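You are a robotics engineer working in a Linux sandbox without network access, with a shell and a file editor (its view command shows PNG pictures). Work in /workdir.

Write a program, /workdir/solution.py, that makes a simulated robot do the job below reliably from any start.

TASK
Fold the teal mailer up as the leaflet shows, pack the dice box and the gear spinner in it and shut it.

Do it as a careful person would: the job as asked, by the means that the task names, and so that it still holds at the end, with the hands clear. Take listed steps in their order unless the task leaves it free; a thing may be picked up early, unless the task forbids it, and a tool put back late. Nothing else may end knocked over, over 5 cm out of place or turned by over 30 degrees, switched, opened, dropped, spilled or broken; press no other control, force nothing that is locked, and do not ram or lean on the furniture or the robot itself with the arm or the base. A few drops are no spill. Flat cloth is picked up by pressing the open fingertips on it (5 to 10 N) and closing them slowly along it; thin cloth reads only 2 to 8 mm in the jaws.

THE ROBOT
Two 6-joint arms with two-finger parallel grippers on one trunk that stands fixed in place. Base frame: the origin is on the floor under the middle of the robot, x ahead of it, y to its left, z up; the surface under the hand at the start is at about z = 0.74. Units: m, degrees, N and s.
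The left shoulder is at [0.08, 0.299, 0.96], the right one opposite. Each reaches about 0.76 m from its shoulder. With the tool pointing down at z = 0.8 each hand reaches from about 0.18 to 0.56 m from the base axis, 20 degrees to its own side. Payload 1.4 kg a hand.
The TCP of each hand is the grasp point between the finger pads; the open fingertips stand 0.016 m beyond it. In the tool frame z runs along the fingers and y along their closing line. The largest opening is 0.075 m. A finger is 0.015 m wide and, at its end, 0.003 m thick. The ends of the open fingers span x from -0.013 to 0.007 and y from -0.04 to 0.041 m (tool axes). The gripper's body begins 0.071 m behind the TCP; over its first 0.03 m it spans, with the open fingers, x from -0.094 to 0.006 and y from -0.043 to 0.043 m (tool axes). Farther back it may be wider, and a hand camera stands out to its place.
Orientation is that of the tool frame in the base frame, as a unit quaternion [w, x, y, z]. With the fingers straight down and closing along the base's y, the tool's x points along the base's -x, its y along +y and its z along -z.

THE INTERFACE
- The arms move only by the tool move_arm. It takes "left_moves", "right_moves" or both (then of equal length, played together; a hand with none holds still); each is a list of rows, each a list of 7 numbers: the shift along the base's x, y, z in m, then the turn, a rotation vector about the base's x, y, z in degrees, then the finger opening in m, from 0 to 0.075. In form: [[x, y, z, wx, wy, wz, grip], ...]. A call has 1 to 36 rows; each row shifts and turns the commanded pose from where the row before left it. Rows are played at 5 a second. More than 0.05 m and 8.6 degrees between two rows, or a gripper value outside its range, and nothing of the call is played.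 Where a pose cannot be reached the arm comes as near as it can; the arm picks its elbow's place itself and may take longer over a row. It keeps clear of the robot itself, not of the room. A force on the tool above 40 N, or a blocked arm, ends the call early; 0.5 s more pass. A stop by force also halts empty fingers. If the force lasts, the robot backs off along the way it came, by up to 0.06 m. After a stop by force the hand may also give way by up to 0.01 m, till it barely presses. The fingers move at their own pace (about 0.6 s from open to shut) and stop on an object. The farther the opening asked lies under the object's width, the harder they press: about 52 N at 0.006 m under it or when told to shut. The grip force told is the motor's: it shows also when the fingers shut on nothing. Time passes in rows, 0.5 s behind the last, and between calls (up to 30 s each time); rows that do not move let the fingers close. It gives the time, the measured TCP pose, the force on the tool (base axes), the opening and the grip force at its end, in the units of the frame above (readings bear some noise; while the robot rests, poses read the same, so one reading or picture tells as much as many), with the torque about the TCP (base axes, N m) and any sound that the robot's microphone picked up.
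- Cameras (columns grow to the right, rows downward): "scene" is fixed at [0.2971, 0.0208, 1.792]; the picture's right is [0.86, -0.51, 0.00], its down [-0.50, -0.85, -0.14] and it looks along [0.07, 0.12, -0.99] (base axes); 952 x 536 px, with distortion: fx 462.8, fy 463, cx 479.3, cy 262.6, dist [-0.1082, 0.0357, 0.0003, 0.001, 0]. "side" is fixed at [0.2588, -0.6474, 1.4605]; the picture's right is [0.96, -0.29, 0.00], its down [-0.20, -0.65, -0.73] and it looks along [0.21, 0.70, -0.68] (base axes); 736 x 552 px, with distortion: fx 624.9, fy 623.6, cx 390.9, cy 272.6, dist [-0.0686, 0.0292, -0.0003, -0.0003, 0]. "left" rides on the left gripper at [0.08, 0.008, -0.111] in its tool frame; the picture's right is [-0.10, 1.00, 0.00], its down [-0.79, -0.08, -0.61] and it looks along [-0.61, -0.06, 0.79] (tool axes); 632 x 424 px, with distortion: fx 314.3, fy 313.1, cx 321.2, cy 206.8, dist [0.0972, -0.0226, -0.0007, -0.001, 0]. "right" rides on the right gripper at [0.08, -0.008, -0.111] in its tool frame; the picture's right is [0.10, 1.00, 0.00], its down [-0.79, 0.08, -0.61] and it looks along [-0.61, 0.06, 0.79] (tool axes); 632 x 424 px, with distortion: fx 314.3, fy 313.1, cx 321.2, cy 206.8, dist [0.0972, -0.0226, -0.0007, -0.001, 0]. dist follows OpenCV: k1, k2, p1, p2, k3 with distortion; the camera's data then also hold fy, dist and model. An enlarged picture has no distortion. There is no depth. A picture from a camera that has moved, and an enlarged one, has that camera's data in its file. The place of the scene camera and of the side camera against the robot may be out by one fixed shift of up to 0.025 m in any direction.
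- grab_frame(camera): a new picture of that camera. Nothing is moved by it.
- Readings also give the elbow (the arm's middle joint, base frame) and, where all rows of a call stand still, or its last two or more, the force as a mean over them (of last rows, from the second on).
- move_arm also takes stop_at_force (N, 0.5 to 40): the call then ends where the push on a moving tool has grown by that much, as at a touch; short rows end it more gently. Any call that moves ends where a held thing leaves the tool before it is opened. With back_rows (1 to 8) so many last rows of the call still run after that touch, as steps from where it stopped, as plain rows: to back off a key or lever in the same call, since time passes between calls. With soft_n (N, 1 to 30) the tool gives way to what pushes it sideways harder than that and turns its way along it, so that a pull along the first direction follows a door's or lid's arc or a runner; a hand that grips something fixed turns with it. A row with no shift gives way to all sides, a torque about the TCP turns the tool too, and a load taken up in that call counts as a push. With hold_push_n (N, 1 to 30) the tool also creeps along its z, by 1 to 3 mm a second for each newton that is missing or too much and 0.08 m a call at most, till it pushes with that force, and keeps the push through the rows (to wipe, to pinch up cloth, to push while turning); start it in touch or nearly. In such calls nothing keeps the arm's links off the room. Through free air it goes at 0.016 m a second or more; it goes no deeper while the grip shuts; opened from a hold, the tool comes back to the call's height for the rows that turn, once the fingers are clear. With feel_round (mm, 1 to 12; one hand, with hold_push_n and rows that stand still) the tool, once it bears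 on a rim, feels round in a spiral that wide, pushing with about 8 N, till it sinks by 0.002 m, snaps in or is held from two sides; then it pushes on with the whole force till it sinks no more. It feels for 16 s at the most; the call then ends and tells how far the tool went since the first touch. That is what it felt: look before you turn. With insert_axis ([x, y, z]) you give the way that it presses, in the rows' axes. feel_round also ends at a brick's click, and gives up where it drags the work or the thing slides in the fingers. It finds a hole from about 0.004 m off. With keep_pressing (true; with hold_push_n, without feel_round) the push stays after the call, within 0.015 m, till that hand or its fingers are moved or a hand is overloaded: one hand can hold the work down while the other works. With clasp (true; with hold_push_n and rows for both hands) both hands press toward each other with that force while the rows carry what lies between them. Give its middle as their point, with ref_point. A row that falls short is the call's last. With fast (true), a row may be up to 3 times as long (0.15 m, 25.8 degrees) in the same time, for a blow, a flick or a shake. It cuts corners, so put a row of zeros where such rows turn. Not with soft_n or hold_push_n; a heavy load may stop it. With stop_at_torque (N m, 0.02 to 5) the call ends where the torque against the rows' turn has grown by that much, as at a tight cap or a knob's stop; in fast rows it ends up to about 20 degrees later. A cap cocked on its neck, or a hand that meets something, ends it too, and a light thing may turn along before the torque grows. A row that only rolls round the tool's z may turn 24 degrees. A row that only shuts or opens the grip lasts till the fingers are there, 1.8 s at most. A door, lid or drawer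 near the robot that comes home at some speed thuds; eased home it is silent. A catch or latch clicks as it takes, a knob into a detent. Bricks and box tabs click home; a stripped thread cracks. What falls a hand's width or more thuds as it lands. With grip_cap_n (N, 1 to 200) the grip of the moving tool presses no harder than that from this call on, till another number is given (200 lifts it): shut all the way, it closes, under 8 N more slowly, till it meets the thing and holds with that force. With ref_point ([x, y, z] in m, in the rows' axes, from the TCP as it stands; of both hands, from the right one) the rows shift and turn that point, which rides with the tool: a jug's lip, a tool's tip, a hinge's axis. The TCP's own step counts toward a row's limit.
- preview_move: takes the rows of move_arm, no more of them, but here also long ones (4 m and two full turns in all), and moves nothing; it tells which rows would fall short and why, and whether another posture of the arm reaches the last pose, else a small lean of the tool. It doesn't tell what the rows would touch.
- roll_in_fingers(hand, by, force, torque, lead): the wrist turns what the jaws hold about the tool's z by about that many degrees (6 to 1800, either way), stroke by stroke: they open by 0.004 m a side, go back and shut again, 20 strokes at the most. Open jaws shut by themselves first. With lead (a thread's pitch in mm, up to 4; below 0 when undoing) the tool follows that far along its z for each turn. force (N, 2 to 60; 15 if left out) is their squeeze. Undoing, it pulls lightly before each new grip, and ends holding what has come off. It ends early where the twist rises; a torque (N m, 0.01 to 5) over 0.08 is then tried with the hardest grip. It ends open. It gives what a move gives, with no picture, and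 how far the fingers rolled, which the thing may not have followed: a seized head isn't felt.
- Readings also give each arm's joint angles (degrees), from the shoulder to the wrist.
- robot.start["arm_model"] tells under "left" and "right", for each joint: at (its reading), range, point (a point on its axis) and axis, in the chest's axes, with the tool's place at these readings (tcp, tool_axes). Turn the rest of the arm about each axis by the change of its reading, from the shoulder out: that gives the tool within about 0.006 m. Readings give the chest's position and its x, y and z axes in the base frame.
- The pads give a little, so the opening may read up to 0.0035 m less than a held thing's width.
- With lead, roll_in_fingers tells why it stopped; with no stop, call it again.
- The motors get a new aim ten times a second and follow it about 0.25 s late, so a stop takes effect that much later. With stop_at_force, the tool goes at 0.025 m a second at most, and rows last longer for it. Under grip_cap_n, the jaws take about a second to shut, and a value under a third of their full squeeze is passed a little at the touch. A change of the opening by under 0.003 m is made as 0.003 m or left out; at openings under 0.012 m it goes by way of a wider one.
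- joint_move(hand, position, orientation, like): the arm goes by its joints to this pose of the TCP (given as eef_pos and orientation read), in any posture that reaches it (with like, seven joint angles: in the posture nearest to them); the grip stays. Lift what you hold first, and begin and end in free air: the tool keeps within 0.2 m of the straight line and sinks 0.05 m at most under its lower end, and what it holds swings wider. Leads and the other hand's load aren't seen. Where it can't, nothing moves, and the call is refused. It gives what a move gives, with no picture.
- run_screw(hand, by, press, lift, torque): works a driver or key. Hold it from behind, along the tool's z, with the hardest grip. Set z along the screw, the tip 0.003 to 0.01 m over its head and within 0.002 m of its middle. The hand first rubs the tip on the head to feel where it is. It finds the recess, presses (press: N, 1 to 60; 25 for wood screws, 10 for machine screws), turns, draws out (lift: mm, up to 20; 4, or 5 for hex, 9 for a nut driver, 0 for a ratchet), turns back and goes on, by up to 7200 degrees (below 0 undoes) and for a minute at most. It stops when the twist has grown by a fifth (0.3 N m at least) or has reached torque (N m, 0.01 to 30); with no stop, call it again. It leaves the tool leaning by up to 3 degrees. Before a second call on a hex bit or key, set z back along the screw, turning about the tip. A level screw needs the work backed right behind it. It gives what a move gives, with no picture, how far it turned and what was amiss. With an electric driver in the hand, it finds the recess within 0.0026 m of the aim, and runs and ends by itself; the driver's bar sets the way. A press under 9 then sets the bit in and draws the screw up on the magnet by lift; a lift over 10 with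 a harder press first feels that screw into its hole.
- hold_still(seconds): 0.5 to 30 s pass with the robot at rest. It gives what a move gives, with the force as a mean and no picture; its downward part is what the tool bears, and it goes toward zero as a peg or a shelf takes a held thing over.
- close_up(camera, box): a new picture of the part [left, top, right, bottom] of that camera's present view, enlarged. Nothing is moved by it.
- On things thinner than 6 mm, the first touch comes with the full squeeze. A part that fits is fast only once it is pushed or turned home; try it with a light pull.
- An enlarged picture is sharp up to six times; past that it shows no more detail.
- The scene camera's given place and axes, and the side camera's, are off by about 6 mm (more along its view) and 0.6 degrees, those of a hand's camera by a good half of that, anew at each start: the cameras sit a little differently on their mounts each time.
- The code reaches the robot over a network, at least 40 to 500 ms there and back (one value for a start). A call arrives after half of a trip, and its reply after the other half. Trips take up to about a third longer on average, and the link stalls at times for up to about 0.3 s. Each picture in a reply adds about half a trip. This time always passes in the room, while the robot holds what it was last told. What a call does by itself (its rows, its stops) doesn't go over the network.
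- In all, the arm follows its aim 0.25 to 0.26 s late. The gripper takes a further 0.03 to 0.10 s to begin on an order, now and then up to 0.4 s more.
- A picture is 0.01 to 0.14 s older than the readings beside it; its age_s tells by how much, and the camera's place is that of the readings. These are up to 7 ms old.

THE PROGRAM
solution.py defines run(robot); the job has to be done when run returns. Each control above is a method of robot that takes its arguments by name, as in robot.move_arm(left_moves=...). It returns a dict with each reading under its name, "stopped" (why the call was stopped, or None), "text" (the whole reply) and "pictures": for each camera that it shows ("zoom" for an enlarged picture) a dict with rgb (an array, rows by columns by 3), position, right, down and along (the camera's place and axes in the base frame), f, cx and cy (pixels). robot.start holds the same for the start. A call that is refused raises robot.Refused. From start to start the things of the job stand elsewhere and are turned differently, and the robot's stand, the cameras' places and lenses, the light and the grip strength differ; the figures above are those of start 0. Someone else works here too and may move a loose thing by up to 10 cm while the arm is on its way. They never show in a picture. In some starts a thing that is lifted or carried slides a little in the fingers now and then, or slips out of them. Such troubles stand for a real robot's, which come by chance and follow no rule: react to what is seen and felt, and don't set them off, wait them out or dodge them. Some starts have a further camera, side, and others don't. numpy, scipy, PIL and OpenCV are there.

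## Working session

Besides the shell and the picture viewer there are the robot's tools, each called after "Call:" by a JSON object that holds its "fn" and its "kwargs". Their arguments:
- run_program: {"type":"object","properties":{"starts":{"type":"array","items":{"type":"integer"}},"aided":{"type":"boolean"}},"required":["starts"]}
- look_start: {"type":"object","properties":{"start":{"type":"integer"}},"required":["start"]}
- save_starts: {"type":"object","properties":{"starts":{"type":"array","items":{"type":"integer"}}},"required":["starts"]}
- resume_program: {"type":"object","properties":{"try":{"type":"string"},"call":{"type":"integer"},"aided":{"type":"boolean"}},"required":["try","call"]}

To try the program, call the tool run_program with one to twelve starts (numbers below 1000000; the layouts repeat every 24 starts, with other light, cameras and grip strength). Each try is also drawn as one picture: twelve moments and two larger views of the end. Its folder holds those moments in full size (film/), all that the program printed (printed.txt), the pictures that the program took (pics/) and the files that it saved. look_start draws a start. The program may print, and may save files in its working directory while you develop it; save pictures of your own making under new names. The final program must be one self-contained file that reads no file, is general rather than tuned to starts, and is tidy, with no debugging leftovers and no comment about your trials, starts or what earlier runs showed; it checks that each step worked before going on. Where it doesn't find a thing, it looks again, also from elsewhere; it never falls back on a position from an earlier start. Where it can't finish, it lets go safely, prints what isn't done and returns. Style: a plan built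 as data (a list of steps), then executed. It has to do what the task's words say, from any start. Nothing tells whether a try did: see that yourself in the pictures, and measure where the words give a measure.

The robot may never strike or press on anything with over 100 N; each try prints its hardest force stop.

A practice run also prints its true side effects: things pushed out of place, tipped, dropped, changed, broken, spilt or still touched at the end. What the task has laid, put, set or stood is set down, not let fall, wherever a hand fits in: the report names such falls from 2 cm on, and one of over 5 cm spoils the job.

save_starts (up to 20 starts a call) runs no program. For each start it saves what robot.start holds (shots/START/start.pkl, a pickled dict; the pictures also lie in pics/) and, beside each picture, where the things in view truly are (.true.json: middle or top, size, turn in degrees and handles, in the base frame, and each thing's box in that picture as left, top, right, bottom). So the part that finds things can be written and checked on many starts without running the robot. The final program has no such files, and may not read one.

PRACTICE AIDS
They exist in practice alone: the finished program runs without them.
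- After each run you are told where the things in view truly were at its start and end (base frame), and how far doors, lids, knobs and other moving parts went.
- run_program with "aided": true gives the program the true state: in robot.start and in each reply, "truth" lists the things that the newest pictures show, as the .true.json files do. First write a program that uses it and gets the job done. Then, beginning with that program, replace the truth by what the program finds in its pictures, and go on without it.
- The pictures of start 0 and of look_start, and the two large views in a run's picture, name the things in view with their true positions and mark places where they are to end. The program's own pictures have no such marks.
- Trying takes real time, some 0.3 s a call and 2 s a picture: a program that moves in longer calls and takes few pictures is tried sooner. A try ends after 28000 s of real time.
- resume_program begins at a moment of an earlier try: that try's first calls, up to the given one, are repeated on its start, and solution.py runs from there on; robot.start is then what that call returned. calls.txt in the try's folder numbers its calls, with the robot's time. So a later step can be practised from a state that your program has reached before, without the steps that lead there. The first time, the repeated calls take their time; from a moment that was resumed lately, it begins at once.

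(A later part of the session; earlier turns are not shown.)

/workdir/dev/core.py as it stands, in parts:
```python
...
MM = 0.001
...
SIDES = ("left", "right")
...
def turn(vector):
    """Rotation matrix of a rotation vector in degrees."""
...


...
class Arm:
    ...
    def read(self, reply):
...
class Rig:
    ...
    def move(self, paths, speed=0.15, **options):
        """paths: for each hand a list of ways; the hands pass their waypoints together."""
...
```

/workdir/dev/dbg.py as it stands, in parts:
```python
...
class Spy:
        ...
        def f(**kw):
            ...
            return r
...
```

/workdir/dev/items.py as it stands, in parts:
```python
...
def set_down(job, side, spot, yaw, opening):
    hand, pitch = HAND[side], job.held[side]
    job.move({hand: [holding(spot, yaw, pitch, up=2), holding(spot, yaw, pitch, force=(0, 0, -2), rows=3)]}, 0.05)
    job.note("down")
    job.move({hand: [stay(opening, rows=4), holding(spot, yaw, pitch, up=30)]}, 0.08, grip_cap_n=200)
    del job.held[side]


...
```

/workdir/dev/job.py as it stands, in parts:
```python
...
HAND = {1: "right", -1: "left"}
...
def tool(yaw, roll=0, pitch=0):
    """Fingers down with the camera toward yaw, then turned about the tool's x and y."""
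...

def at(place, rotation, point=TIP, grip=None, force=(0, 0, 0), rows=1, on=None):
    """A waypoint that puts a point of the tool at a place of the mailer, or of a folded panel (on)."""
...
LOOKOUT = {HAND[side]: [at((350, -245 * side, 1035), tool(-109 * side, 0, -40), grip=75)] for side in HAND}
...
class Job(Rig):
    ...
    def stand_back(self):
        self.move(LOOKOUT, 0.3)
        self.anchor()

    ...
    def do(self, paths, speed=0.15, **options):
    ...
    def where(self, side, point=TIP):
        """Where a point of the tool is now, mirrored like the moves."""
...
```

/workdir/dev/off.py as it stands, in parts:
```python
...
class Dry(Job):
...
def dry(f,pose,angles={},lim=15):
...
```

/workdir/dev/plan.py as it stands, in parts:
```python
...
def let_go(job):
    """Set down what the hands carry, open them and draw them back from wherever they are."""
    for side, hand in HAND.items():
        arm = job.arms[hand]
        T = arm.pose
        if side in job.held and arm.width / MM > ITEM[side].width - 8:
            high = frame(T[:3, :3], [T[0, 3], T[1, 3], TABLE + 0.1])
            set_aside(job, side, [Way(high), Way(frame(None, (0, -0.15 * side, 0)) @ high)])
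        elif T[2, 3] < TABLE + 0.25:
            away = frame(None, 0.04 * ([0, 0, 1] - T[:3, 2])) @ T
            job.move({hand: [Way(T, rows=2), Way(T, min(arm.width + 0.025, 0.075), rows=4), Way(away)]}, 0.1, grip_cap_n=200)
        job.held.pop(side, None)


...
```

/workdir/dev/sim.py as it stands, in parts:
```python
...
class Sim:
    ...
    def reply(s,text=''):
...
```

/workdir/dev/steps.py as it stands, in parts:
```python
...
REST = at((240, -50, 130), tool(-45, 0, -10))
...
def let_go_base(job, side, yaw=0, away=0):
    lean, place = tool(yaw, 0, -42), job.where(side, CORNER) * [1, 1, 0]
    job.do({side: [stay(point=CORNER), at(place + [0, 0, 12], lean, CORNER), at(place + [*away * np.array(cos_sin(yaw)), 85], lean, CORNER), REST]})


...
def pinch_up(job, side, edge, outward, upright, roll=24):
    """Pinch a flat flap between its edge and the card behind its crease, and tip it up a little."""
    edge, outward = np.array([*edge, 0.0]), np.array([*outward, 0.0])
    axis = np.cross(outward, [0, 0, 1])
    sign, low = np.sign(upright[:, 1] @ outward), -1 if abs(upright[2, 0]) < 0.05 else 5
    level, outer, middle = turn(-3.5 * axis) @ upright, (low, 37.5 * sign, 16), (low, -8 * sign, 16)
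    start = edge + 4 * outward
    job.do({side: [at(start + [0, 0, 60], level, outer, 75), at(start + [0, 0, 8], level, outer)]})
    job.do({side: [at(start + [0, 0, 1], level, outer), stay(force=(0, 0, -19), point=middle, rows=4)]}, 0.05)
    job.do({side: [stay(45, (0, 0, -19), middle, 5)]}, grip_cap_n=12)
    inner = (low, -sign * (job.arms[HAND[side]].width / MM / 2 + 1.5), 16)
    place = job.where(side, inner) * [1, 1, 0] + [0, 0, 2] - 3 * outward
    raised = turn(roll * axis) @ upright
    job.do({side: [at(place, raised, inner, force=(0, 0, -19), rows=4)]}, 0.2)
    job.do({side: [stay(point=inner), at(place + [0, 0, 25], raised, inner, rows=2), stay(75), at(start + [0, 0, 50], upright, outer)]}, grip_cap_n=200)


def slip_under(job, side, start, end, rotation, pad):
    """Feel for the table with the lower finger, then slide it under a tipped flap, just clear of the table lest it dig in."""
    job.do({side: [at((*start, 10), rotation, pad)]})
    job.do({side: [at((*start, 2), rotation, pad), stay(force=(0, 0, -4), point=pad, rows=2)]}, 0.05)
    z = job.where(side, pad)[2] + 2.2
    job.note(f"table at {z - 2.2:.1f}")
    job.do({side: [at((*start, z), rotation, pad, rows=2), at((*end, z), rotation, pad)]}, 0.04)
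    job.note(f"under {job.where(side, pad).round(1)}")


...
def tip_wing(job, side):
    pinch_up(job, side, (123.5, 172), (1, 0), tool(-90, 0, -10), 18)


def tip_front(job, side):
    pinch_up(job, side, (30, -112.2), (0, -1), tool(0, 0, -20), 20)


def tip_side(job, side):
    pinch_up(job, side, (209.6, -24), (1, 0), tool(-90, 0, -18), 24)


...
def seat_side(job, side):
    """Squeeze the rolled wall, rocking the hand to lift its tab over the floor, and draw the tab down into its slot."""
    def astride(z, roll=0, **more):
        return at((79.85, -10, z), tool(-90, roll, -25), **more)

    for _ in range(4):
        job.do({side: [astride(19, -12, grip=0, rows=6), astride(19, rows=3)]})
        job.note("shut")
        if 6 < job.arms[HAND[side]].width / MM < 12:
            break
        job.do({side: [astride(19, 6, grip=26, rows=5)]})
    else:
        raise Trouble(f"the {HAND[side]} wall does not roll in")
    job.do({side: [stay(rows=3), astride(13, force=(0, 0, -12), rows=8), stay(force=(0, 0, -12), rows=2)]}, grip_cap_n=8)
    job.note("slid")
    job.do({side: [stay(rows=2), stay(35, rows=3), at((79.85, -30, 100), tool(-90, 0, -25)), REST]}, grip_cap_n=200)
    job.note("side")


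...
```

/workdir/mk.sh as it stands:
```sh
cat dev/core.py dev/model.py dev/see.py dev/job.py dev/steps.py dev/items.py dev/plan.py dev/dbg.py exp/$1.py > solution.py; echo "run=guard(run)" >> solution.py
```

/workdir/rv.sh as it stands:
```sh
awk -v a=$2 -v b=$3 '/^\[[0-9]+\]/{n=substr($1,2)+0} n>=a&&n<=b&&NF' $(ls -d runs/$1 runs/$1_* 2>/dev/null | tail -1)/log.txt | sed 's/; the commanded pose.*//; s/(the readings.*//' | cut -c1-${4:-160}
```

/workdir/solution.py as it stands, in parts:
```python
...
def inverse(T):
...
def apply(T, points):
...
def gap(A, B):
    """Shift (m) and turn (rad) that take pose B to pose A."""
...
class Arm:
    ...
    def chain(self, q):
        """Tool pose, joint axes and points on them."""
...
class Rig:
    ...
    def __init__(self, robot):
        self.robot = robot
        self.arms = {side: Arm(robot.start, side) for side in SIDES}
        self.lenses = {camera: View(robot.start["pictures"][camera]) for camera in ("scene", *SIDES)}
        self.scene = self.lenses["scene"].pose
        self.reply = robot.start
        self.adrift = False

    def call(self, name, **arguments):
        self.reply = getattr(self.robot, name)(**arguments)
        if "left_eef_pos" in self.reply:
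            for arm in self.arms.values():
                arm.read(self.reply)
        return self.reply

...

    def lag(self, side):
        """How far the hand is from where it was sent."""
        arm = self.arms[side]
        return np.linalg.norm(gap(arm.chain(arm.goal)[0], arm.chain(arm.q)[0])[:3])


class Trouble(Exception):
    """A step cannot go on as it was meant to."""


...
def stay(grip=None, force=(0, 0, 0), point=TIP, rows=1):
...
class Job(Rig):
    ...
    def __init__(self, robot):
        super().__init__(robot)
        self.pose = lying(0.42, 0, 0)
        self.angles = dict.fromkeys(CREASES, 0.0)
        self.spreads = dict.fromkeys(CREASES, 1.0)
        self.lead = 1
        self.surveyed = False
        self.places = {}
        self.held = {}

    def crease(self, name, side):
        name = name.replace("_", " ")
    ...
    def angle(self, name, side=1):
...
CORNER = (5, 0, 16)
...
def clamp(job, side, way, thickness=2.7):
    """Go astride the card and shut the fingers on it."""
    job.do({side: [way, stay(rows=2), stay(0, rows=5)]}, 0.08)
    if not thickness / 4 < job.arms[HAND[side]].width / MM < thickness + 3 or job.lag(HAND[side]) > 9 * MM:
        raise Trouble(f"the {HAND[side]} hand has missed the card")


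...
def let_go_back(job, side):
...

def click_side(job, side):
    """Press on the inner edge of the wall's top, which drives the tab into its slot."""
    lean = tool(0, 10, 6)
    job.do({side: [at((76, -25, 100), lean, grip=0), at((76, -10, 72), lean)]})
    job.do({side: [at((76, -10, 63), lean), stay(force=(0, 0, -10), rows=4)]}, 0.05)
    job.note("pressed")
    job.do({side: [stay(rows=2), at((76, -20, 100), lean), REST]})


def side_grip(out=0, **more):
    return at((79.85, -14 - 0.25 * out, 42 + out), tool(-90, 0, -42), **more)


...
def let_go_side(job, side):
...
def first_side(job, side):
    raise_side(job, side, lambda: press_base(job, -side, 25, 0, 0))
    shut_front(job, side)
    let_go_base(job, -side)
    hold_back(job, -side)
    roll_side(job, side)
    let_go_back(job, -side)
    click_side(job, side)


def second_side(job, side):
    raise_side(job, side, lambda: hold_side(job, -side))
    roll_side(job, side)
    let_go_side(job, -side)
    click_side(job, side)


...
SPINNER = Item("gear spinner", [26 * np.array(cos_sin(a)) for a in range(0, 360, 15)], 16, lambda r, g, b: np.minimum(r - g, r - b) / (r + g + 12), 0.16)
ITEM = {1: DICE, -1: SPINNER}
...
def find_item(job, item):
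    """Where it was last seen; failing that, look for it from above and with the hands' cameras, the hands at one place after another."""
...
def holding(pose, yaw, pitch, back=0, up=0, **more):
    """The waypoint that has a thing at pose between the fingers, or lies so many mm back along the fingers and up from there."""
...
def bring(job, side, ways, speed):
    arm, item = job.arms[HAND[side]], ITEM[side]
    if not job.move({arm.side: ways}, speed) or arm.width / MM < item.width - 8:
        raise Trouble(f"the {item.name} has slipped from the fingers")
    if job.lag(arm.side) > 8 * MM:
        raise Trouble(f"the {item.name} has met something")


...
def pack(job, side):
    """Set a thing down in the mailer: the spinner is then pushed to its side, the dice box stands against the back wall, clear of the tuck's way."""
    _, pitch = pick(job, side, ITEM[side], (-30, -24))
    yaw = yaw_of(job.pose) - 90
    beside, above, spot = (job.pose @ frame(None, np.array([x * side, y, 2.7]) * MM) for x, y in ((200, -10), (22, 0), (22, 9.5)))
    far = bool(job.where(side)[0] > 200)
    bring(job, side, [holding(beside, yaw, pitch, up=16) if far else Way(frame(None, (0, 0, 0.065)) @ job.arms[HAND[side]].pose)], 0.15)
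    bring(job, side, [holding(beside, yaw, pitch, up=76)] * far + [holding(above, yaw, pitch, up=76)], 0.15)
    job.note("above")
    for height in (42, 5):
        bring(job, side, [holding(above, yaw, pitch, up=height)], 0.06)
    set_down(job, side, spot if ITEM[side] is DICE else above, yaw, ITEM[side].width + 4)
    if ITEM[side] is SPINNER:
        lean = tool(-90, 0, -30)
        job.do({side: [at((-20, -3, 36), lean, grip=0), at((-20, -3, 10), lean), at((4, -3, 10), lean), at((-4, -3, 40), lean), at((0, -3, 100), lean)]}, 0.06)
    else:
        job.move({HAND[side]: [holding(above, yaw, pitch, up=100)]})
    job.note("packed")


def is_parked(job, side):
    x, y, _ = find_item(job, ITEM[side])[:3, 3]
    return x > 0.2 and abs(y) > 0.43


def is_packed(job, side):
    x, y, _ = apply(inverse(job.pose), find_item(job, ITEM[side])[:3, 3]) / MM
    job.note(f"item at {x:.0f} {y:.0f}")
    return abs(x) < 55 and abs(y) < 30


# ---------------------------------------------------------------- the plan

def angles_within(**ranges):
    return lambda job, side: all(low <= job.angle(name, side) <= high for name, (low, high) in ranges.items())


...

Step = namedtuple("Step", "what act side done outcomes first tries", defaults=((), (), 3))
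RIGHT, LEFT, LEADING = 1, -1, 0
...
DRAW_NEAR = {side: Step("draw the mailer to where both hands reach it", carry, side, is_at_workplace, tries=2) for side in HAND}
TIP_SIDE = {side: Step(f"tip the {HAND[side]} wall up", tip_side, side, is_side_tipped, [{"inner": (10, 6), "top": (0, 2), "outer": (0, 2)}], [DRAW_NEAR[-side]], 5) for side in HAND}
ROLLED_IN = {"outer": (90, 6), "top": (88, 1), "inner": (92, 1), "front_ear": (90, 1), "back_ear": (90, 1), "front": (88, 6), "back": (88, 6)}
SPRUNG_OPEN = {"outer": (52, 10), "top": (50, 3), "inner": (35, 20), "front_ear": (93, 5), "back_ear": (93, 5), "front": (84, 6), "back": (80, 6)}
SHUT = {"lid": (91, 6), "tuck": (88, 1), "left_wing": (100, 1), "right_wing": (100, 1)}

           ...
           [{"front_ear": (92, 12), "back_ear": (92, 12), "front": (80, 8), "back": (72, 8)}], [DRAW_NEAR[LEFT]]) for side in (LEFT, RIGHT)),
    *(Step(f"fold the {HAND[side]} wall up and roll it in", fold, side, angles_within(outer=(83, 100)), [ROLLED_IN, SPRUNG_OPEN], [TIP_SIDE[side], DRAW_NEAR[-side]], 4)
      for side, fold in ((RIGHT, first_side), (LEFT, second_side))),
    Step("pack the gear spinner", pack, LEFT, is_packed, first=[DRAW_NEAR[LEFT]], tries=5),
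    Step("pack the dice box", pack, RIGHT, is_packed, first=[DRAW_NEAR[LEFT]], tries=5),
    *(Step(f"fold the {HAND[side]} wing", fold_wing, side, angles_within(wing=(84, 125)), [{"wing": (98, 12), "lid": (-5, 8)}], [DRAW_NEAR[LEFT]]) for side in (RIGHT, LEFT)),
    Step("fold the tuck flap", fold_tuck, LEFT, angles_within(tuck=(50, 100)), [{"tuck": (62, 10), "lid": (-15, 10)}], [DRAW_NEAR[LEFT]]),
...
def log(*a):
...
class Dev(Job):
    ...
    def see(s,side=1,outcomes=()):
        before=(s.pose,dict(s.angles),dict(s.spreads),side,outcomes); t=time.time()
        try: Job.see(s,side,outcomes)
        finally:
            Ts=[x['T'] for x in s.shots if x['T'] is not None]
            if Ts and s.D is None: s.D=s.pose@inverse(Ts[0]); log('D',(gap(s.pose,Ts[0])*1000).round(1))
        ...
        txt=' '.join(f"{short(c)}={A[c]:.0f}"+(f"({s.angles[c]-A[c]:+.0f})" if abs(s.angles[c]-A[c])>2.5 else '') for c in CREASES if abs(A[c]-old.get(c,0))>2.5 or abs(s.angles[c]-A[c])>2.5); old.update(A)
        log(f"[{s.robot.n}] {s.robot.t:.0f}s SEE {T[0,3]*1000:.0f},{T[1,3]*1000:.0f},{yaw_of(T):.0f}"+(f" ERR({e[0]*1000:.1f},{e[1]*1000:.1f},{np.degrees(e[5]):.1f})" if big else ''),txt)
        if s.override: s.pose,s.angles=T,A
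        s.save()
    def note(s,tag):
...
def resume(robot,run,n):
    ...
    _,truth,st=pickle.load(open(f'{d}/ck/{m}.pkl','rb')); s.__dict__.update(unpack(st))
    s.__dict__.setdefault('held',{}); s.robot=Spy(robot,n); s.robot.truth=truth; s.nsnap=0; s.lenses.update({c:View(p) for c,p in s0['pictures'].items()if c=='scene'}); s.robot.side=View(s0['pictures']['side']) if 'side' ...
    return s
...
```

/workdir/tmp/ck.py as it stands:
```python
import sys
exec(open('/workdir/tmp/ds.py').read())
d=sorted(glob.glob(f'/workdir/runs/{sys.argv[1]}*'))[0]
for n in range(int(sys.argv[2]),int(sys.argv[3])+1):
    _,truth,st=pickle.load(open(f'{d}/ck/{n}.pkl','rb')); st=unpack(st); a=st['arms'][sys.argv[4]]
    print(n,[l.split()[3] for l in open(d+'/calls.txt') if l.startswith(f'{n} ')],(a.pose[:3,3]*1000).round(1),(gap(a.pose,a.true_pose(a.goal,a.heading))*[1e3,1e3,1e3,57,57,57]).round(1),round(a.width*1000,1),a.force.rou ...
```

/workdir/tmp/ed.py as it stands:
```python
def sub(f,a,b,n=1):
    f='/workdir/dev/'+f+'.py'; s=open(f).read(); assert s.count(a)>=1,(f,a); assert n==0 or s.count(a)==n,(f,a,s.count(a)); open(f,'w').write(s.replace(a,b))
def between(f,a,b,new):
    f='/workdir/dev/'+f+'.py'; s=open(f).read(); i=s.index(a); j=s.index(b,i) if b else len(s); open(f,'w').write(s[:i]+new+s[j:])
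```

```bash
cd /workdir && cp -r dev dev_bak6 && cat > tmp/e1.py <<'E'
exec(open('tmp/ed.py').read())
between('steps','    inner = (low, -sign * (job.arms','def slip_under','''    width = job.arms[HAND[side]].width / MM
    inner, parted = ((low, -sign * (w / 2 + 1.5), 16) for w in (width, min(width + 6, 75)))
    place = job.where(side, inner) * [1, 1, 0] + [0, 0, 2] - 3 * outward
    raised = turn(roll * axis) @ upright
    job.do({side: [at(place, raised, inner, force=(0, 0, -19), rows=5)]}, 0.2)
    job.do({side: [at(place, raised, parted, min(width + 6, 75), rows=3), at(place + [0, 0, 25], raised, parted), at(start + [0, 0, 55], upright, outer, 75)]})


''')
sub('steps','tool(-90, 0, -10), 18)','tool(-90, 0, -10), 28)')
sub('steps','tool(0, 0, -20), 20)','tool(0, 0, -20), 29)')
sub('steps','tool(-90, 0, -18), 24)','tool(-90, 0, -18), 27)')
sub('job','self.move(LOOKOUT, 0.3)','self.move(LOOKOUT, 0.3, grip_cap_n=200)')
sub('steps',', REST]}, grip_cap_n=200)',', REST]})')
sub('items','0.08, grip_cap_n=200)','0.08)')
sub('plan',', 0.1, grip_cap_n=200)',', 0.1)')
E
python3 tmp/e1.py; cat > tmp/d3.py <<'E'
exec(open('/workdir/dev/off.py').read())
Dry.anchor=lambda s:None
def go(f,side,pose,angles={}):
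    print(f.__name__,end=' '); dry(lambda j:(j.stand_back(),j.m.clear(),f(j,side),j.stand_back()),pose,angles,8)
go(tip_wing,1,(.385,-.045,-121));go(tip_wing,1,(.373,-.045,-125));go(tip_wing,1,(.397,-.045,-117))
A={'back':72}; go(tip_front,1,(.44,0,-90),A);go(tip_front,1,(.46,0,-90),A); go(tip_front,1,(.44,0,-90),{'back':88}); A['front']=85; A.update({f'{s} {e} ear':92 for s in SIDES for e in('front','back')})
for P in ((.406,0,-90),(.43,.02,-86),(.43,-.02,-94),(.406,.02,-94),(.406,-.02,-86)): go(tip_side,1,P,A)
E
python3 tmp/d3.py 2>&1 | cut -c1-230
```

```text
tip_wing (0.385, -0.045, -121)  OUT after 0: the right hand cannot reach [ 0.495 -0.199  0.772]
tip_wing (0.373, -0.045, -125) r4:4>0 
tip_wing (0.397, -0.045, -117)  OUT after 0: the right hand cannot reach [ 0.518 -0.191  0.772]
tip_front (0.44, 0, -90)  
tip_front (0.46, 0, -90)  
tip_front (0.44, 0, -90)  
tip_side (0.406, 0, -90)  
tip_side (0.43, 0.02, -86)  
tip_side (0.43, -0.02, -94)  
tip_side (0.406, 0.02, -94) body:23>0 
tip_side (0.406, -0.02, -86)  
```

```bash
cd /workdir && cat > tmp/d3.py <<'E'
exec(open('/workdir/dev/off.py').read())
Dry.anchor=lambda s:None
for pitch in (-10,-20,-28):
  for roll in (22,26,29):
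    def f(j,side): pinch_up(j, side, (123.5, 172), (1, 0), tool(-90, 0, pitch), roll)
    for pose in ((.373,-.045,-125),(.397,-.04,-117)):
        print(pitch,roll,end=' '); dry(lambda j:(j.stand_back(),j.m.clear(),f(j,1)),pose,{},8)
E
python3 tmp/d3.py 2>&1 | cut -c1-90 | paste - - | sed 's/the right hand cannot reach//g'
```

```text
-10 22 (0.373, -0.045, -125)  	-10 22 (0.397, -0.04, -117)  OUT after 0:  [ 0.517 -0.189  0.77
-10 26 (0.373, -0.045, -125)  	-10 26 (0.397, -0.04, -117)  OUT after 0:  [ 0.517 -0.187  0.77
-10 29 (0.373, -0.045, -125) r4:1>0 	-10 29 (0.397, -0.04, -117)  OUT after 0:  [ 0.516 -0.189  0.77
-20 22 (0.373, -0.045, -125)  	-20 22 (0.397, -0.04, -117)  
-20 26 (0.373, -0.045, -125)  	-20 26 (0.397, -0.04, -117)  
-20 29 (0.373, -0.045, -125)  	-20 29 (0.397, -0.04, -117) r4:5>0 
-28 22 (0.373, -0.045, -125)  	-28 22 (0.397, -0.04, -117)  
-28 26 (0.373, -0.045, -125)  	-28 26 (0.397, -0.04, -117)  
-28 29 (0.373, -0.045, -125)  	-28 29 (0.397, -0.04, -117)  
```

```bash
cd /workdir && python3 - <<'E'
exec(open('tmp/ed.py').read())
sub('steps','tool(-90, 0, -10), 28)','tool(-90, 0, -24), 28)')
E
sh rv.sh 059_start1 97 112 130; python3 tmp/ck.py 059_start1 100 104 right; sh rv.sh 059_start3 449 470 130; python3 tmp/ck.py 059_start3 455 459 right; sh rv.sh 059_start6 430 445 130; python3 tmp/ck.py 059_start6 433 436 right
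```

```text
[97] == set the dice box aside
[100] 96s dice box moved 7.1 -0.0 grasp 230 -20:  | d1,0,0 R(159,-256,70) F(-1,0,0) w75
[103] == TROUBLE the dice box has met something
[105] 107s down:  | d0,0,0
[112] 112s SEE 462,24,-43 
[112] == turn the flat mailer toward the hands
100 ['close_up'] [ 399.7 -276.2  824.8] [ 1.   1.   3.  -0.3 -0.6  0. ] 75.0 [-0.  0.  0.]
101 ['move_arm'] [ 407.5 -266.2  763.8] [-0.7 -0.7  3.1 -0.2 -0.1  0.1] 75.0 [-1. -1.  1.]
102 ['move_arm'] [ 408.3 -266.2  763.1] [ 0.  -0.6  2.3 -0.4 -0.3 -0.4] 44.8 [0. 0. 1.]
103 ['move_arm'] [ 402.7 -265.9  770.7] [-6.2 -0.4 -6.3 -0.5  1.2 -0.3] 44.8 [ 0.  0. -1.]
104 ['move_arm'] [ 412.7 -460.7  778.9] [-1.6 -0.6  2.1 -0.  -0.2  0.2] 44.8 [-0.  0.  1.]
[451] 901s dice box moved 4.7 1.8 grasp 149 -24:  | d-1,1,0
[456] 912s above:  | d-1,0,0 R(19,-1,88) F(3,-2,0) w45
[458] == TROUBLE the dice box has met something
[460] 921s down:  | d-1,-2,-1
[467] 927s SEE 425,-7,-89 lt=92(-3) li=88(+4) rt=80(+8) ri=99(-7)
[467] 927s item at 452 -19:  | d-1,0,0
[467] == pack the dice box
[470] 934s dice box moved 2.2 0.3 grasp 179 -30:  | d-1,0,0
455 ['move_arm'] [ 415.6 -207.   782.3] [-1.2  0.9  2.9 -0.  -0.2 -0.2] 45.3 [-3. -1.  0.]
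456 ['move_arm'] [419.2 -27.2 841.7] [-1.8  2.5  2.4  0.1 -0.1  0.2] 45.3 [-2. -4. -0.]
457 ['move_arm'] [420.6 -26.  809.6] [-0.4  3.7  4.2  0.2 -0.2  0.2] 45.3 [-0. -0.  0.]
458 ['move_arm'] [424.7 -23.  781.4] [ 3.7  6.7 13.   0.9 -1.1  0. ] 45.2 [-0. -0.  4.]
459 ['move_arm'] [ 412.8 -460.4  778.3] [ 0.2 -0.6  2.1  0.  -0.2  0.2] 45.2 [0. 0. 0.]
[432] 798s dice box moved 1.2 -0.0 grasp 180 -30:  | d0,0,0
[435] == TROUBLE the dice box has met something
[437] 809s down:  | d0,0,0
[444] 815s SEE 429,-16,-88 lt=92(-3) li=88(+4) rt=81(+7) ri=98(-6)
[444] 815s item at 444 -22:  | d0,-1,0
[444] == pack the dice box
433 ['move_arm'] [ 405.5 -459.1  760.2] [-3.5  1.  -0.2  0.2  0.3  0.1] 74.7 [-1.  0.  1.]
434 ['move_arm'] [ 408.6 -461.7  761.2] [-0.3 -1.5  0.8 -0.3 -0.3 -0.2] 45.0 [0. 0. 0.]
435 ['move_arm'] [ 403.6 -458.2  769.9] [-5.4  2.  -6.3  0.3  0.9 -0.2] 45.0 [-0. -1. -2.]
436 ['move_arm'] [ 409.7 -461.3  774.8] [-2.1 -1.  -2.   0.3  0.8 -0.2] 45.0 [ 2. -1. -2.]
```

```bash
cd /workdir && cat > tmp/e1.py <<'E'
exec(open('tmp/ed.py').read())
between('core','    def lag(self','class Trouble','''    def lag(self, side):
        """The shift that the hand lacks to be where it was sent."""
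        arm = self.arms[side]
        return gap(arm.chain(arm.goal)[0], arm.chain(arm.q)[0])[:3]


''')
sub('core','''        self.adrift = False

    def call''','''        self.adrift = False
        self.clicks = 0

    def call''')
sub('core','''        if "left_eef_pos" in self.reply:''','''        self.clicks += "heard: click" in self.reply["text"]
        if "left_eef_pos" in self.reply:''')
sub('steps','job.lag(HAND[side]) > 9 * MM','np.linalg.norm(job.lag(HAND[side])) > 9 * MM')
sub('items','''    if job.lag(arm.side) > 8 * MM:''','''    if job.lag(arm.side)[2] < -8 * MM or np.linalg.norm(job.lag(arm.side)) > 15 * MM:''')
between('items','    if ITEM[side] is SPINNER:','def is_parked','''    if ITEM[side] is SPINNER:
        lean = tool(-90, 0, -30)
        job.do({side: [at((-20, -3, 36), lean, grip=0), at((-20, -3, 10), lean), at((13, -3, 10), lean), at((3, -3, 40), lean), at((0, -3, 100), lean)]}, 0.06)
    else:
        job.move({HAND[side]: [holding(above, yaw, pitch, up=100)]})
    job.places.clear()
    job.note("packed")


def settle(job, side):
    """Slide a packed thing by its top to where the lid's wings and tuck pass it."""
    item, lean = ITEM[side], tool(-90, 0, -30)
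    x, y, _ = apply(inverse(job.pose), find_item(job, item)[:3, 3]) / MM
    start, end = np.array([x * side, y, item.height + 2.7]), np.array([min(x * side, 24), max(y, 5), item.height + 2.7])
    job.do({side: [at(start + [0, 0, 85], lean, CORNER, 0), at(start + [0, 0, 8], lean, CORNER)]})
    job.do({side: [at(start, lean, CORNER), stay(force=(0, 0, -4), point=CORNER, rows=2), at(end, lean, CORNER, force=(0, 0, -4), rows=5)]}, 0.05)
    job.note("slid")
    job.do({side: [stay(point=CORNER, rows=2), at(end + [0, 0, 85], lean, CORNER)]})
    job.places.clear()


''')
sub('items','''    return abs(x) < 55 and abs(y) < 30
''','''    return abs(x) < 55 and abs(y) < 30


def is_settled(job, side):
    corners = apply(inverse(job.pose) @ find_item(job, ITEM[side]), ITEM[side].corners) / MM
    job.note(f"item reaches {np.abs(corners[:, 0]).max():.0f} {corners[:, 1].min():.0f}")
    return np.abs(corners[:, 0]).max() < 56 and corners[:, 1].min() > -44
''')
between('steps','def click_side','def side_grip','''def click_side(job, side):
    """Press on the inner edge of the wall's top, which drives the tab into its slot and levels the top."""
    lean = tool(0, 10, 6)
    job.do({side: [at((75, -25, 100), lean, grip=0), at((75, -10, 72), lean)]})
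    job.do({side: [at((75, -10, 63), lean), stay(force=(0, 0, -10), rows=4)]}, 0.05)
    job.note("pressed")
    if job.where(side)[2] > 60.5:
        job.pressed.add(side)
    job.do({side: [stay(rows=2), at((75, -20, 100), lean), REST]})


''')
sub('steps','''    let_go_back(job, -side)
    click_side(job, side)
''','''    let_go_back(job, -side)
''')
sub('steps','''    let_go_side(job, -side)
    click_side(job, side)
''','''    let_go_side(job, -side)
''')
sub('job','''        self.held = {}
''','''        self.held = {}
        self.pressed = set()
''')
between('plan','    *(Step(f"fold the {HAND[side]} wall up and roll','    Step("pack the gear','''    ROLL_SIDE[RIGHT],
    LOCK_SIDE[RIGHT],
    ROLL_SIDE[LEFT],
    LOCK_SIDE[LEFT],
''')
sub('plan','''SHUT = {''','''ROLL_SIDE = {side: Step(f"fold the {HAND[side]} wall up and roll it in", fold, side, angles_within(outer=(83, 100)), [ROLLED_IN, SPRUNG_OPEN], [TIP_SIDE[side], DRAW_NEAR[-side]], 4)
             for side, fold in ((RIGHT, first_side), (LEFT, second_side))}
LOCK_SIDE = {side: Step(f"press the {HAND[side]} wall's tab into its slot", click_side, side, is_locked, [ROLLED_IN, SPRUNG_OPEN], [ROLL_SIDE[side]]) for side in HAND}
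SHUT = {''')
sub('plan','''Step = namedtuple''','''def is_locked(job, side):
    return side in job.pressed and job.clicks >= len(job.pressed) and job.angle("outer", side) > 83


Step = namedtuple''')
sub('plan','''    *(Step(f"fold the {HAND[side]} wing"''','''    *(Step(f"slide the {ITEM[side].name} clear of the lid's flaps", settle, side, is_settled) for side in (LEFT, RIGHT)),
    *(Step(f"fold the {HAND[side]} wing"''')
sub('dbg',"s.__dict__.setdefault('held',{});","s.__dict__.setdefault('held',{}); s.__dict__.setdefault('pressed',set()); s.__dict__.setdefault('clicks',0);")
sub('dbg','''        log(f"\\n[{s.robot.n}]''','''        if tag[:4]=='item' or tag=='slid': H+=' '+str([(apply(inverse(T),t['centre'])[:2]*1000).round().tolist() for t in s.robot.truth if t['name'] in('dice box','gear spinner') and T is not None])
        log(f"\\n[{s.robot.n}]''')
E
python3 tmp/e1.py; cat > exp/g2.py <<'E'
def run(robot):
    j=resume(robot,'059_start5',450); j.places.clear(); j.snaps=[('slid','side',(0,0,30),110)]
    go(j,'slide the gear')
E
sh mk.sh g2; grep -n "click" runs/059_start5/log.txt | head -3; grep -c . solution.py
```

```text
140:   !! 345 move_arm  heard: click
183:   !! 401 move_arm  heard: click
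1482
```

Call:
{"fn": "resume_program", "kwargs": {"try": "059_start5", "call": 450, "aided": true}}

```text
start 5: the program ran to its end; ended at 864 s after 40 calls; force stops 0; side effects: none; picture: runs/060_start5/film.png
truly, at the start (base frame, m): teal mailer middle [0.438, 0.014, 0.741], turned -119.0 degrees; dice box middle [0.403, -0.302, 0.749], turned -179.0 degrees; teal mailer inside top [0.442, 0.012, 0.743], turned -119.0 degrees; gear spinner middle [0.409, 0.218, 0.748], turned -177.0 degrees; teal mailer right inner wall middle [0.351, -0.145, 0.741], turned to -0.0 degrees (shut 90.0, open 0.0); teal mailer right wall top middle [0.367, -0.116, 0.741], turned to -0.0 degrees (shut 90.0, open 0.0); teal mailer front wall middle [0.366, 0.053, 0.741], turned to 0.0 degrees (shut 90.0, open 0.0); teal mailer right outer wall middle [0.383, -0.086, 0.741], turned to -0.0 degrees (shut 90.0, open 0.0); teal mailer right front ear middle [0.318, -0.037, 0.741], turned to -0.0 degrees (shut 90.0, open 0.0); teal mailer left front ear middle [0.417, 0.142, 0.741], turned to -0.0 degrees (shut 90.0, open 0.0); teal mailer right back ear middle [0.459, -0.115, 0.741], turned to 0.0 degrees (shut 90.0, open 0.0); teal mailer left outer wall middle [0.493, 0.114, 0.741], turned to -0.0 degrees (shut 90.0, open 0.0); teal mailer left wall top middle [0.509, 0.143, 0.741], turned to -0.0 degrees (shut 90.0, open 0.0); teal mailer left inner wall middle [0.525, 0.172, 0.741], turned to -0.0 degrees (shut 90.0, open 0.0); teal mailer back wall middle [0.51, -0.026, 0.741], turned to -0.0 degrees (shut 90.0, open 0.0); teal mailer right lid wing middle [0.535, -0.147, 0.741], turned to 0.0 degrees (shut 90.0, open 0.0)
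truly, at the end (base frame, m): teal mailer middle [0.442, -0.002, 0.741], turned -81.0 degrees; dice box middle [0.45, -0.019, 0.752], turned -176.0 degrees; teal mailer inside top [0.446, -0.001, 0.743], turned -81.0 degrees; gear spinner middle [0.441, 0.031, 0.751], turned -177.0 degrees; teal mailer left lid wing middle [0.489, 0.101, 0.852], turned to 0.0 degrees (shut 90.0, open 0.0); teal mailer right lid wing middle [0.515, -0.086, 0.852], turned to 5.1 degrees (shut 90.0, open 0.0); teal mailer right wall top middle [0.454, -0.081, 0.803], turned to 87.6 degrees (shut 90.0, open 0.0); teal mailer left wall top middle [0.43, 0.078, 0.802], turned to 94.2 degrees (shut 90.0, open 0.0); teal mailer tuck flap middle [0.516, 0.009, 0.927], turned to 0.1 degrees (shut 90.0, open 0.0); teal mailer right front ear middle [0.425, -0.085, 0.771], turned to 89.6 degrees (shut 90.0, open 0.0); teal mailer right outer wall middle [0.455, -0.084, 0.772], turned to 89.6 degrees (shut 90.0, open 0.0); teal mailer left front ear middle [0.402, 0.073, 0.771], turned to 89.4 degrees (shut 90.0, open 0.0); teal mailer left outer wall middle [0.43, 0.081, 0.772], turned to 89.6 degrees (shut 90.0, open 0.0); teal mailer right inner wall middle [0.454, -0.077, 0.773], turned to 91.7 degrees (shut 90.0, open 0.0); teal mailer left inner wall middle [0.431, 0.074, 0.772], turned to 85.1 degrees (shut 90.0, open 0.0); teal mailer left back ear middle [0.459, 0.082, 0.771], turned to 89.4 degrees (shut 90.0, open 0.0)
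truly, parts that move: teal mailer right inner wall turns from 90 (shut) to 0 (open) degrees: -0 at the start, -0 to 108.3 on the way, 91.7 at the end; teal mailer right wall top turns from 90 (shut) to 0 (open) degrees: -0 at the start, -0.6 to 98.3 on the way, 87.6 at the end; teal mailer front wall turns from 90 (shut) to 0 (open) degrees: 0 at the start, 0 to 144.2 on the way, 89.4 at the end; teal mailer right outer wall turns from 90 (shut) to 0 (open) degrees: -0 at the start, -0.1 to 100.3 on the way, 89.6 at the end; teal mailer right front ear turns from 90 (shut) to 0 (open) degrees: -0 at the start, -21.8 to 166.5 on the way, 89.6 at the end; teal mailer left front ear turns from 90 (shut) to 0 (open) degrees: -0 at the start, -21.8 to 161.8 on the way, 89.4 at the end; teal mailer right back ear turns from 90 (shut) to 0 (open) degrees: 0 at the start, -2.9 to 168.6 on the way, 89.7 at the end; teal mailer left outer wall turns from 90 (shut) to 0 (open) degrees: -0 at the start, -0.1 to 90.8 on the way, 89.6 at the end
```

```bash
cd /workdir && sh rv.sh 060 450 500 170; python3 mont.py
```

```text
[454] 0s item reaches 65 -28:  | d-1,0,0 R(223,-110,298) F(-1,1,0) w75 [[18.0, 5.0], [-39.0, -1.0]]
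[454] == slide the gear spinner clear of the lid's flaps
[456] 831s slid:  | d-1,0,0 L(39,3,22) F(-3,-3,7) w0 [[18.0, 5.0], [-39.0, -1.0]]
snap1 [462] 836s SEE 434,-5,-82 lt=94(-6) li=85(+7)
[466] 836s item reaches 62 -26:  | d-1,0,0 R(223,-111,300) F(1,1,1) w75 [[18.0, 5.0], [-36.0, 1.0]]
[466] == slide the gear spinner clear of the lid's flaps
[468] 844s slid:  | d-1,0,0 L(36,4,23) F(-4,-3,7) w0 [[18.0, 5.0], [-36.0, 1.0]]
snap2 [474] 849s SEE 434,-5,-82 lt=94(-6) li=85(+7)
[478] 849s item reaches 60 -25:  | d-1,0,0 [[18.0, 5.0], [-34.0, 2.0]]
[478] == slide the gear spinner clear of the lid's flaps
[480] 857s slid:  | d-1,-1,0 L(32,3,22) F(-3,-3,6) w0 [[18.0, 5.0], [-35.0, 2.0]]
snap3 [486] 862s SEE 434,-5,-82 lt=94(-6) li=85(+7)
[490] 862s item reaches 59 -23:  | d-1,0,0 [[18.0, 5.0], [-32.0, 4.0]]
FAILED slide the gear spinner clear of the lid's flaps
runs/060_start5
```

```bash
cd /workdir && sh rv.sh 059_start5 405 460 130; for s in 1 2 3 4 6; do grep -E "packed:" runs/059_start$s/log.txt | cut -c1-80; done
```

```text
[405] 748s pressed: lt=95 li=84 | d4,2,-1[(1, 0)] L(70,-7,64) F(3,1,13) w0
[410] 753s SEE 426,-6,-88 lfe=89 lbe=89 lo=90 lt=95(-7) li=84(+8)
[410] 753s item at -470 5:  | d-1,-1,0[(1, 0)]
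[410] == pack the gear spinner
[413] 775s gear spinner moved 1.1 0.0 grasp -155 -30:  | d-1,-1,0[(1, 0)]
[418] 785s above:  | d-1,0,0[(1, 0)] L(22,0,85) F(-3,-2,-1) w50
[421] 789s down:  | d-1,0,0 L(20,-1,12) F(0,-2,5) w50
[423] 795s packed:  | d-2,0,0 L(2,-3,98) F(-1,-1,-1) w0
[427] 798s SEE 426,-5,-88 lt=95(-7) li=85(+7)
[431] 798s item at -31 -4:  | d-1,-1,0
[431] 798s item at 454 -32:  | d-1,-1,0
[431] == pack the dice box
[434] 802s dice box moved 2.6 0.0 grasp 180 -30:  | d-1,-1,0
[439] 813s above:  | d-1,-1,0 R(18,5,87) F(3,-3,0) w45
[442] 817s down:  | d-1,7,5 R(17,10,15) F(1,-2,4) w45
[444] 820s packed:  | d0,6,6 R(17,2,113) F(1,0,-1) w50
[448] 823s SEE 434,-5,-82 lt=95(-7) li=85(+7)
[450] 823s item at 18 7:  | d-1,0,0 R(223,-110,298) F(-1,1,0) w75
[450] == draw the mailer to where both hands reach it
[454] 836s carried:  | d1,0,0
[458] 837s SEE 417,-1,-90 lt=95(-7) li=85(+7)
[458] == fold the right wing
[428] 785s packed:  | d1,0,0 L(1,-2,97) F(2,2,-1) w0
[447] 810s packed:  | d0,9,6 R(24,0,105) F(0,1,-1) w50
[437] 843s packed:  | d-1,0,0 L(3,-2,98) F(0,0,-1) w0
[462] 878s packed:  | d-2,4,3 R(24,-3,106) F(0,1,0) w50
[442] 890s packed:  | d-1,1,0 L(2,-3,97) F(-1,-2,-2) w0
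[480] 953s packed:  | d-1,2,1 R(21,-3,106) F(-1,1,-1) w50
[434] 764s packed:  | d-1,0,0 L(2,-3,96) F(0,0,-1) w0
[453] 790s packed:  | d-1,8,0 R(23,-1,105) F(0,0,-2) w50
[423] 789s packed:  | d0,0,0 L(4,-2,99) F(0,0,-1) w0
[457] 839s packed:  | d-2,7,5 R(23,-2,105) F(1,0,-2) w50
```

View /workdir/tmp/a.png

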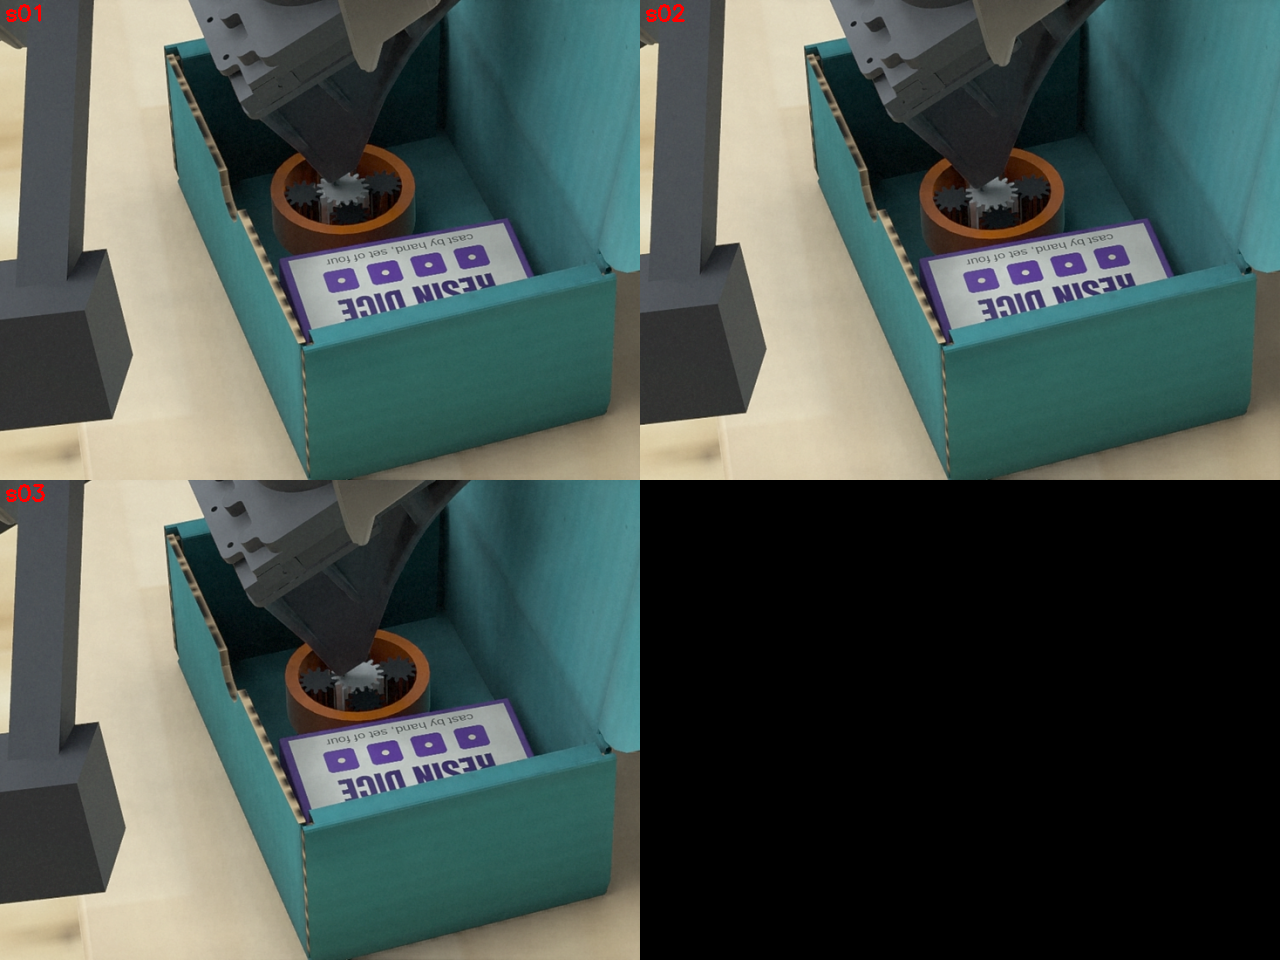

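```bash
cd /workdir && cat > tmp/e1.py <<'E'
exec(open('tmp/ed.py').read())
between('items','    job.do({side: [at(start, lean, CORNER), stay(force=(0, 0, -4)','def is_parked','''    job.do({side: [at(start, lean, CORNER), stay(force=(0, 0, -3), point=CORNER, rows=2)]}, 0.05)
    ahead = (end - start) / (np.linalg.norm(end - start) + 1e-6)
    for force in (1, 2.5, 4, 5.5, 7):
        job.do({side: [at(end, lean, CORNER, force=force * ahead - [0, 0, 3], rows=4)]}, 0.05)
        job.note("slid")
        if (end - job.where(side, CORNER)) @ ahead < 3:
            break
    job.do({side: [stay(point=CORNER, rows=2), at(end + [0, 0, 85], lean, CORNER)]})
    job.places.clear()


''')
E
python3 tmp/e1.py; cat > exp/g2.py <<'E'
def run(robot):
    j=resume(robot,'059_start5',450); j.places.clear()
    go(j,'slide the gear')
E
sh mk.sh g2
```

```text
(no output)
```

Call:
{"fn": "resume_program", "kwargs": {"try": "059_start5", "call": 450, "aided": true}}

```text
start 5: the program ran to its end; ended at 1017 s after 98 calls; force stops 0; side effects: none; picture: runs/061_start5/film.png
truly, at the start (base frame, m): teal mailer middle [0.438, 0.014, 0.741], turned -119.0 degrees; dice box middle [0.403, -0.302, 0.749], turned -179.0 degrees; teal mailer inside top [0.442, 0.012, 0.743], turned -119.0 degrees; gear spinner middle [0.409, 0.218, 0.748], turned -177.0 degrees; teal mailer right inner wall middle [0.351, -0.145, 0.741], turned to -0.0 degrees (shut 90.0, open 0.0); teal mailer right wall top middle [0.367, -0.116, 0.741], turned to -0.0 degrees (shut 90.0, open 0.0); teal mailer front wall middle [0.366, 0.053, 0.741], turned to 0.0 degrees (shut 90.0, open 0.0); teal mailer right outer wall middle [0.383, -0.086, 0.741], turned to -0.0 degrees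 (shut 90.0, open 0.0); teal mailer right front ear middle [0.318, -0.037, 0.741], turned to -0.0 degrees (shut 90.0, open 0.0); teal mailer left front ear middle [0.417, 0.142, 0.741], turned to -0.0 degrees (shut 90.0, open 0.0); teal mailer right back ear middle [0.459, -0.115, 0.741], turned to 0.0 degrees (shut 90.0, open 0.0); teal mailer left outer wall middle [0.493, 0.114, 0.741], turned to -0.0 degrees (shut 90.0, open 0.0); teal mailer left wall top middle [0.509, 0.143, 0.741], turned to -0.0 degrees (shut 90.0, open 0.0); teal mailer left inner wall middle [0.525, 0.172, 0.741], turned to -0.0 degrees (shut 90.0, open 0.0); teal mailer back wall middle [0.51, -0.026, 0.741], turned to -0.0 degrees (shut 90.0, open 0.0); teal mailer right lid wing middle [0.535, -0.147, 0.741], turned to 0.0 degrees (shut 90.0, open 0.0)
truly, at the end (base frame, m): teal mailer middle [0.42, 0.018, 0.741], turned -87.0 degrees; dice box middle [0.427, -0.011, 0.752], turned 178.0 degrees; teal mailer inside top [0.424, 0.018, 0.743], turned -87.0 degrees; gear spinner middle [0.42, 0.046, 0.751], turned 174.0 degrees; teal mailer left wall top middle [0.416, 0.098, 0.802], turned to 92.6 degrees (shut 90.0, open 0.0); teal mailer right wall top middle [0.425, -0.062, 0.803], turned to 86.6 degrees (shut 90.0, open 0.0); teal mailer left outer wall middle [0.415, 0.101, 0.772], turned to 89.6 degrees (shut 90.0, open 0.0); teal mailer left lid wing middle [0.418, 0.086, 0.778], turned to 100.2 degrees (shut 90.0, open 0.0); teal mailer left inner wall middle [0.416, 0.094, 0.773], turned to 86.7 degrees (shut 90.0, open 0.0); teal mailer left back ear middle [0.444, 0.099, 0.77], turned to 89.5 degrees (shut 90.0, open 0.0); teal mailer right front ear middle [0.396, -0.064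, 0.771], turned to 89.5 degrees (shut 90.0, open 0.0); teal mailer right outer wall middle [0.425, -0.066, 0.772], turned to 89.6 degrees (shut 90.0, open 0.0); teal mailer right inner wall middle [0.425, -0.059, 0.773], turned to 92.7 degrees (shut 90.0, open 0.0); teal mailer right lid wing middle [0.425, -0.05, 0.778], turned to 100.3 degrees (shut 90.0, open 0.0); teal mailer lid middle [0.421, 0.018, 0.8], turned to 91.5 degrees (shut 90.0, open 0.0); teal mailer right back ear middle [0.453, -0.061, 0.77], turned to 89.5 degrees (shut 90.0, open 0.0)
truly, parts that move: teal mailer right inner wall turns from 90 (shut) to 0 (open) degrees: -0 at the start, -0 to 93 on the way, 92.7 at the end; teal mailer right wall top turns from 90 (shut) to 0 (open) degrees: -0 at the start, -0 to 88.4 on the way, 86.6 at the end; teal mailer front wall turns from 90 (shut) to 0 (open) degrees: 0 at the start, 0 to 89.7 on the way, 89.3 at the end; teal mailer right outer wall turns from 90 (shut) to 0 (open) degrees: -0 at the start, -0 to 90 on the way, 89.6 at the end; teal mailer right front ear turns from 90 (shut) to 0 (open) degrees: -0 at the start, -0 to 89.6 on the way, 89.5 at the end; teal mailer left front ear turns from 90 (shut) to 0 (open) degrees: -0 at the start, -0 to 89.7 on the way, 89.4 at the end; teal mailer right back ear turns from 90 (shut) to 0 (open) degrees: 0 at the start, 0 to 89.7 on the way, 89.5 at the end; teal mailer left outer wall turns from 90 (shut) to 0 (open) degrees: -0 at the start, -0 to 90.2 on the way, 89.6 at the end
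```

```bash
cd /workdir && sh rv.sh 061 450 482 150; tail -12 runs/061*/log.txt | grep . | cut -c1-140
```

```text
[454] 0s item reaches 65 -28:  | d-1,0,0 R(223,-110,298) F(-1,1,0) w75 [[18.0, 5.0], [-39.0, -1.0]]
[454] == slide the gear spinner clear of the lid's flaps
[457] 832s slid:  | d-1,0,0 L(28,7,22) F(-4,-2,5) w0 [[24.0, 5.0], [-26.0, 3.0]]
[458] 833s slid:  | d-1,0,0 L(13,14,22) F(-2,-1,1) w0 [[26.0, 5.0], [-24.0, 3.0]]
[463] 838s SEE 434,-5,-82 lt=94(-6) li=85(+7)
[468] 838s item reaches 54 -25:  | d-1,0,0 R(222,-112,299) F(0,0,-1) w75 [[26.0, 5.0], [-28.0, 2.0]]
[470] 838s item reaches 54 -38:  | d-1,0,0 [[26.0, 5.0], [-28.0, 2.0]]
[470] == draw the mailer to where both hands reach it
[474] 851s carried:  | d0,-3,0
[478] 853s SEE 414,1,-90 lt=94(-6) li=85(+7)
[478] == fold the right wing
[481] 861s side held: lt=94 li=87 | d-4,-1,-1[(1, 0)] L(74,-13,44) F(3,1,14) w9
[539] 1004s press3: tuck=97 lid=82 | d-6,1,2 L(3,-54,72) F(-2,-2,2) w60
[540] 1005s press5: tuck=88 lid=92 | d-10,-4,2 L(4,-58,61) F(-2,-2,8) w60
[541] 1006s press8:  | d-10,-4,2
[542] 1007s press14:  | d-10,-4,2 L(0,-54,64) F(-4,-3,21) w60
[543] 1011s closed:  | d-10,-3,2
[548] 1016s SEE 412,14,-88 lid=92(-5) tuck=88 lt=93(-4) li=87(+5)
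DONE
```

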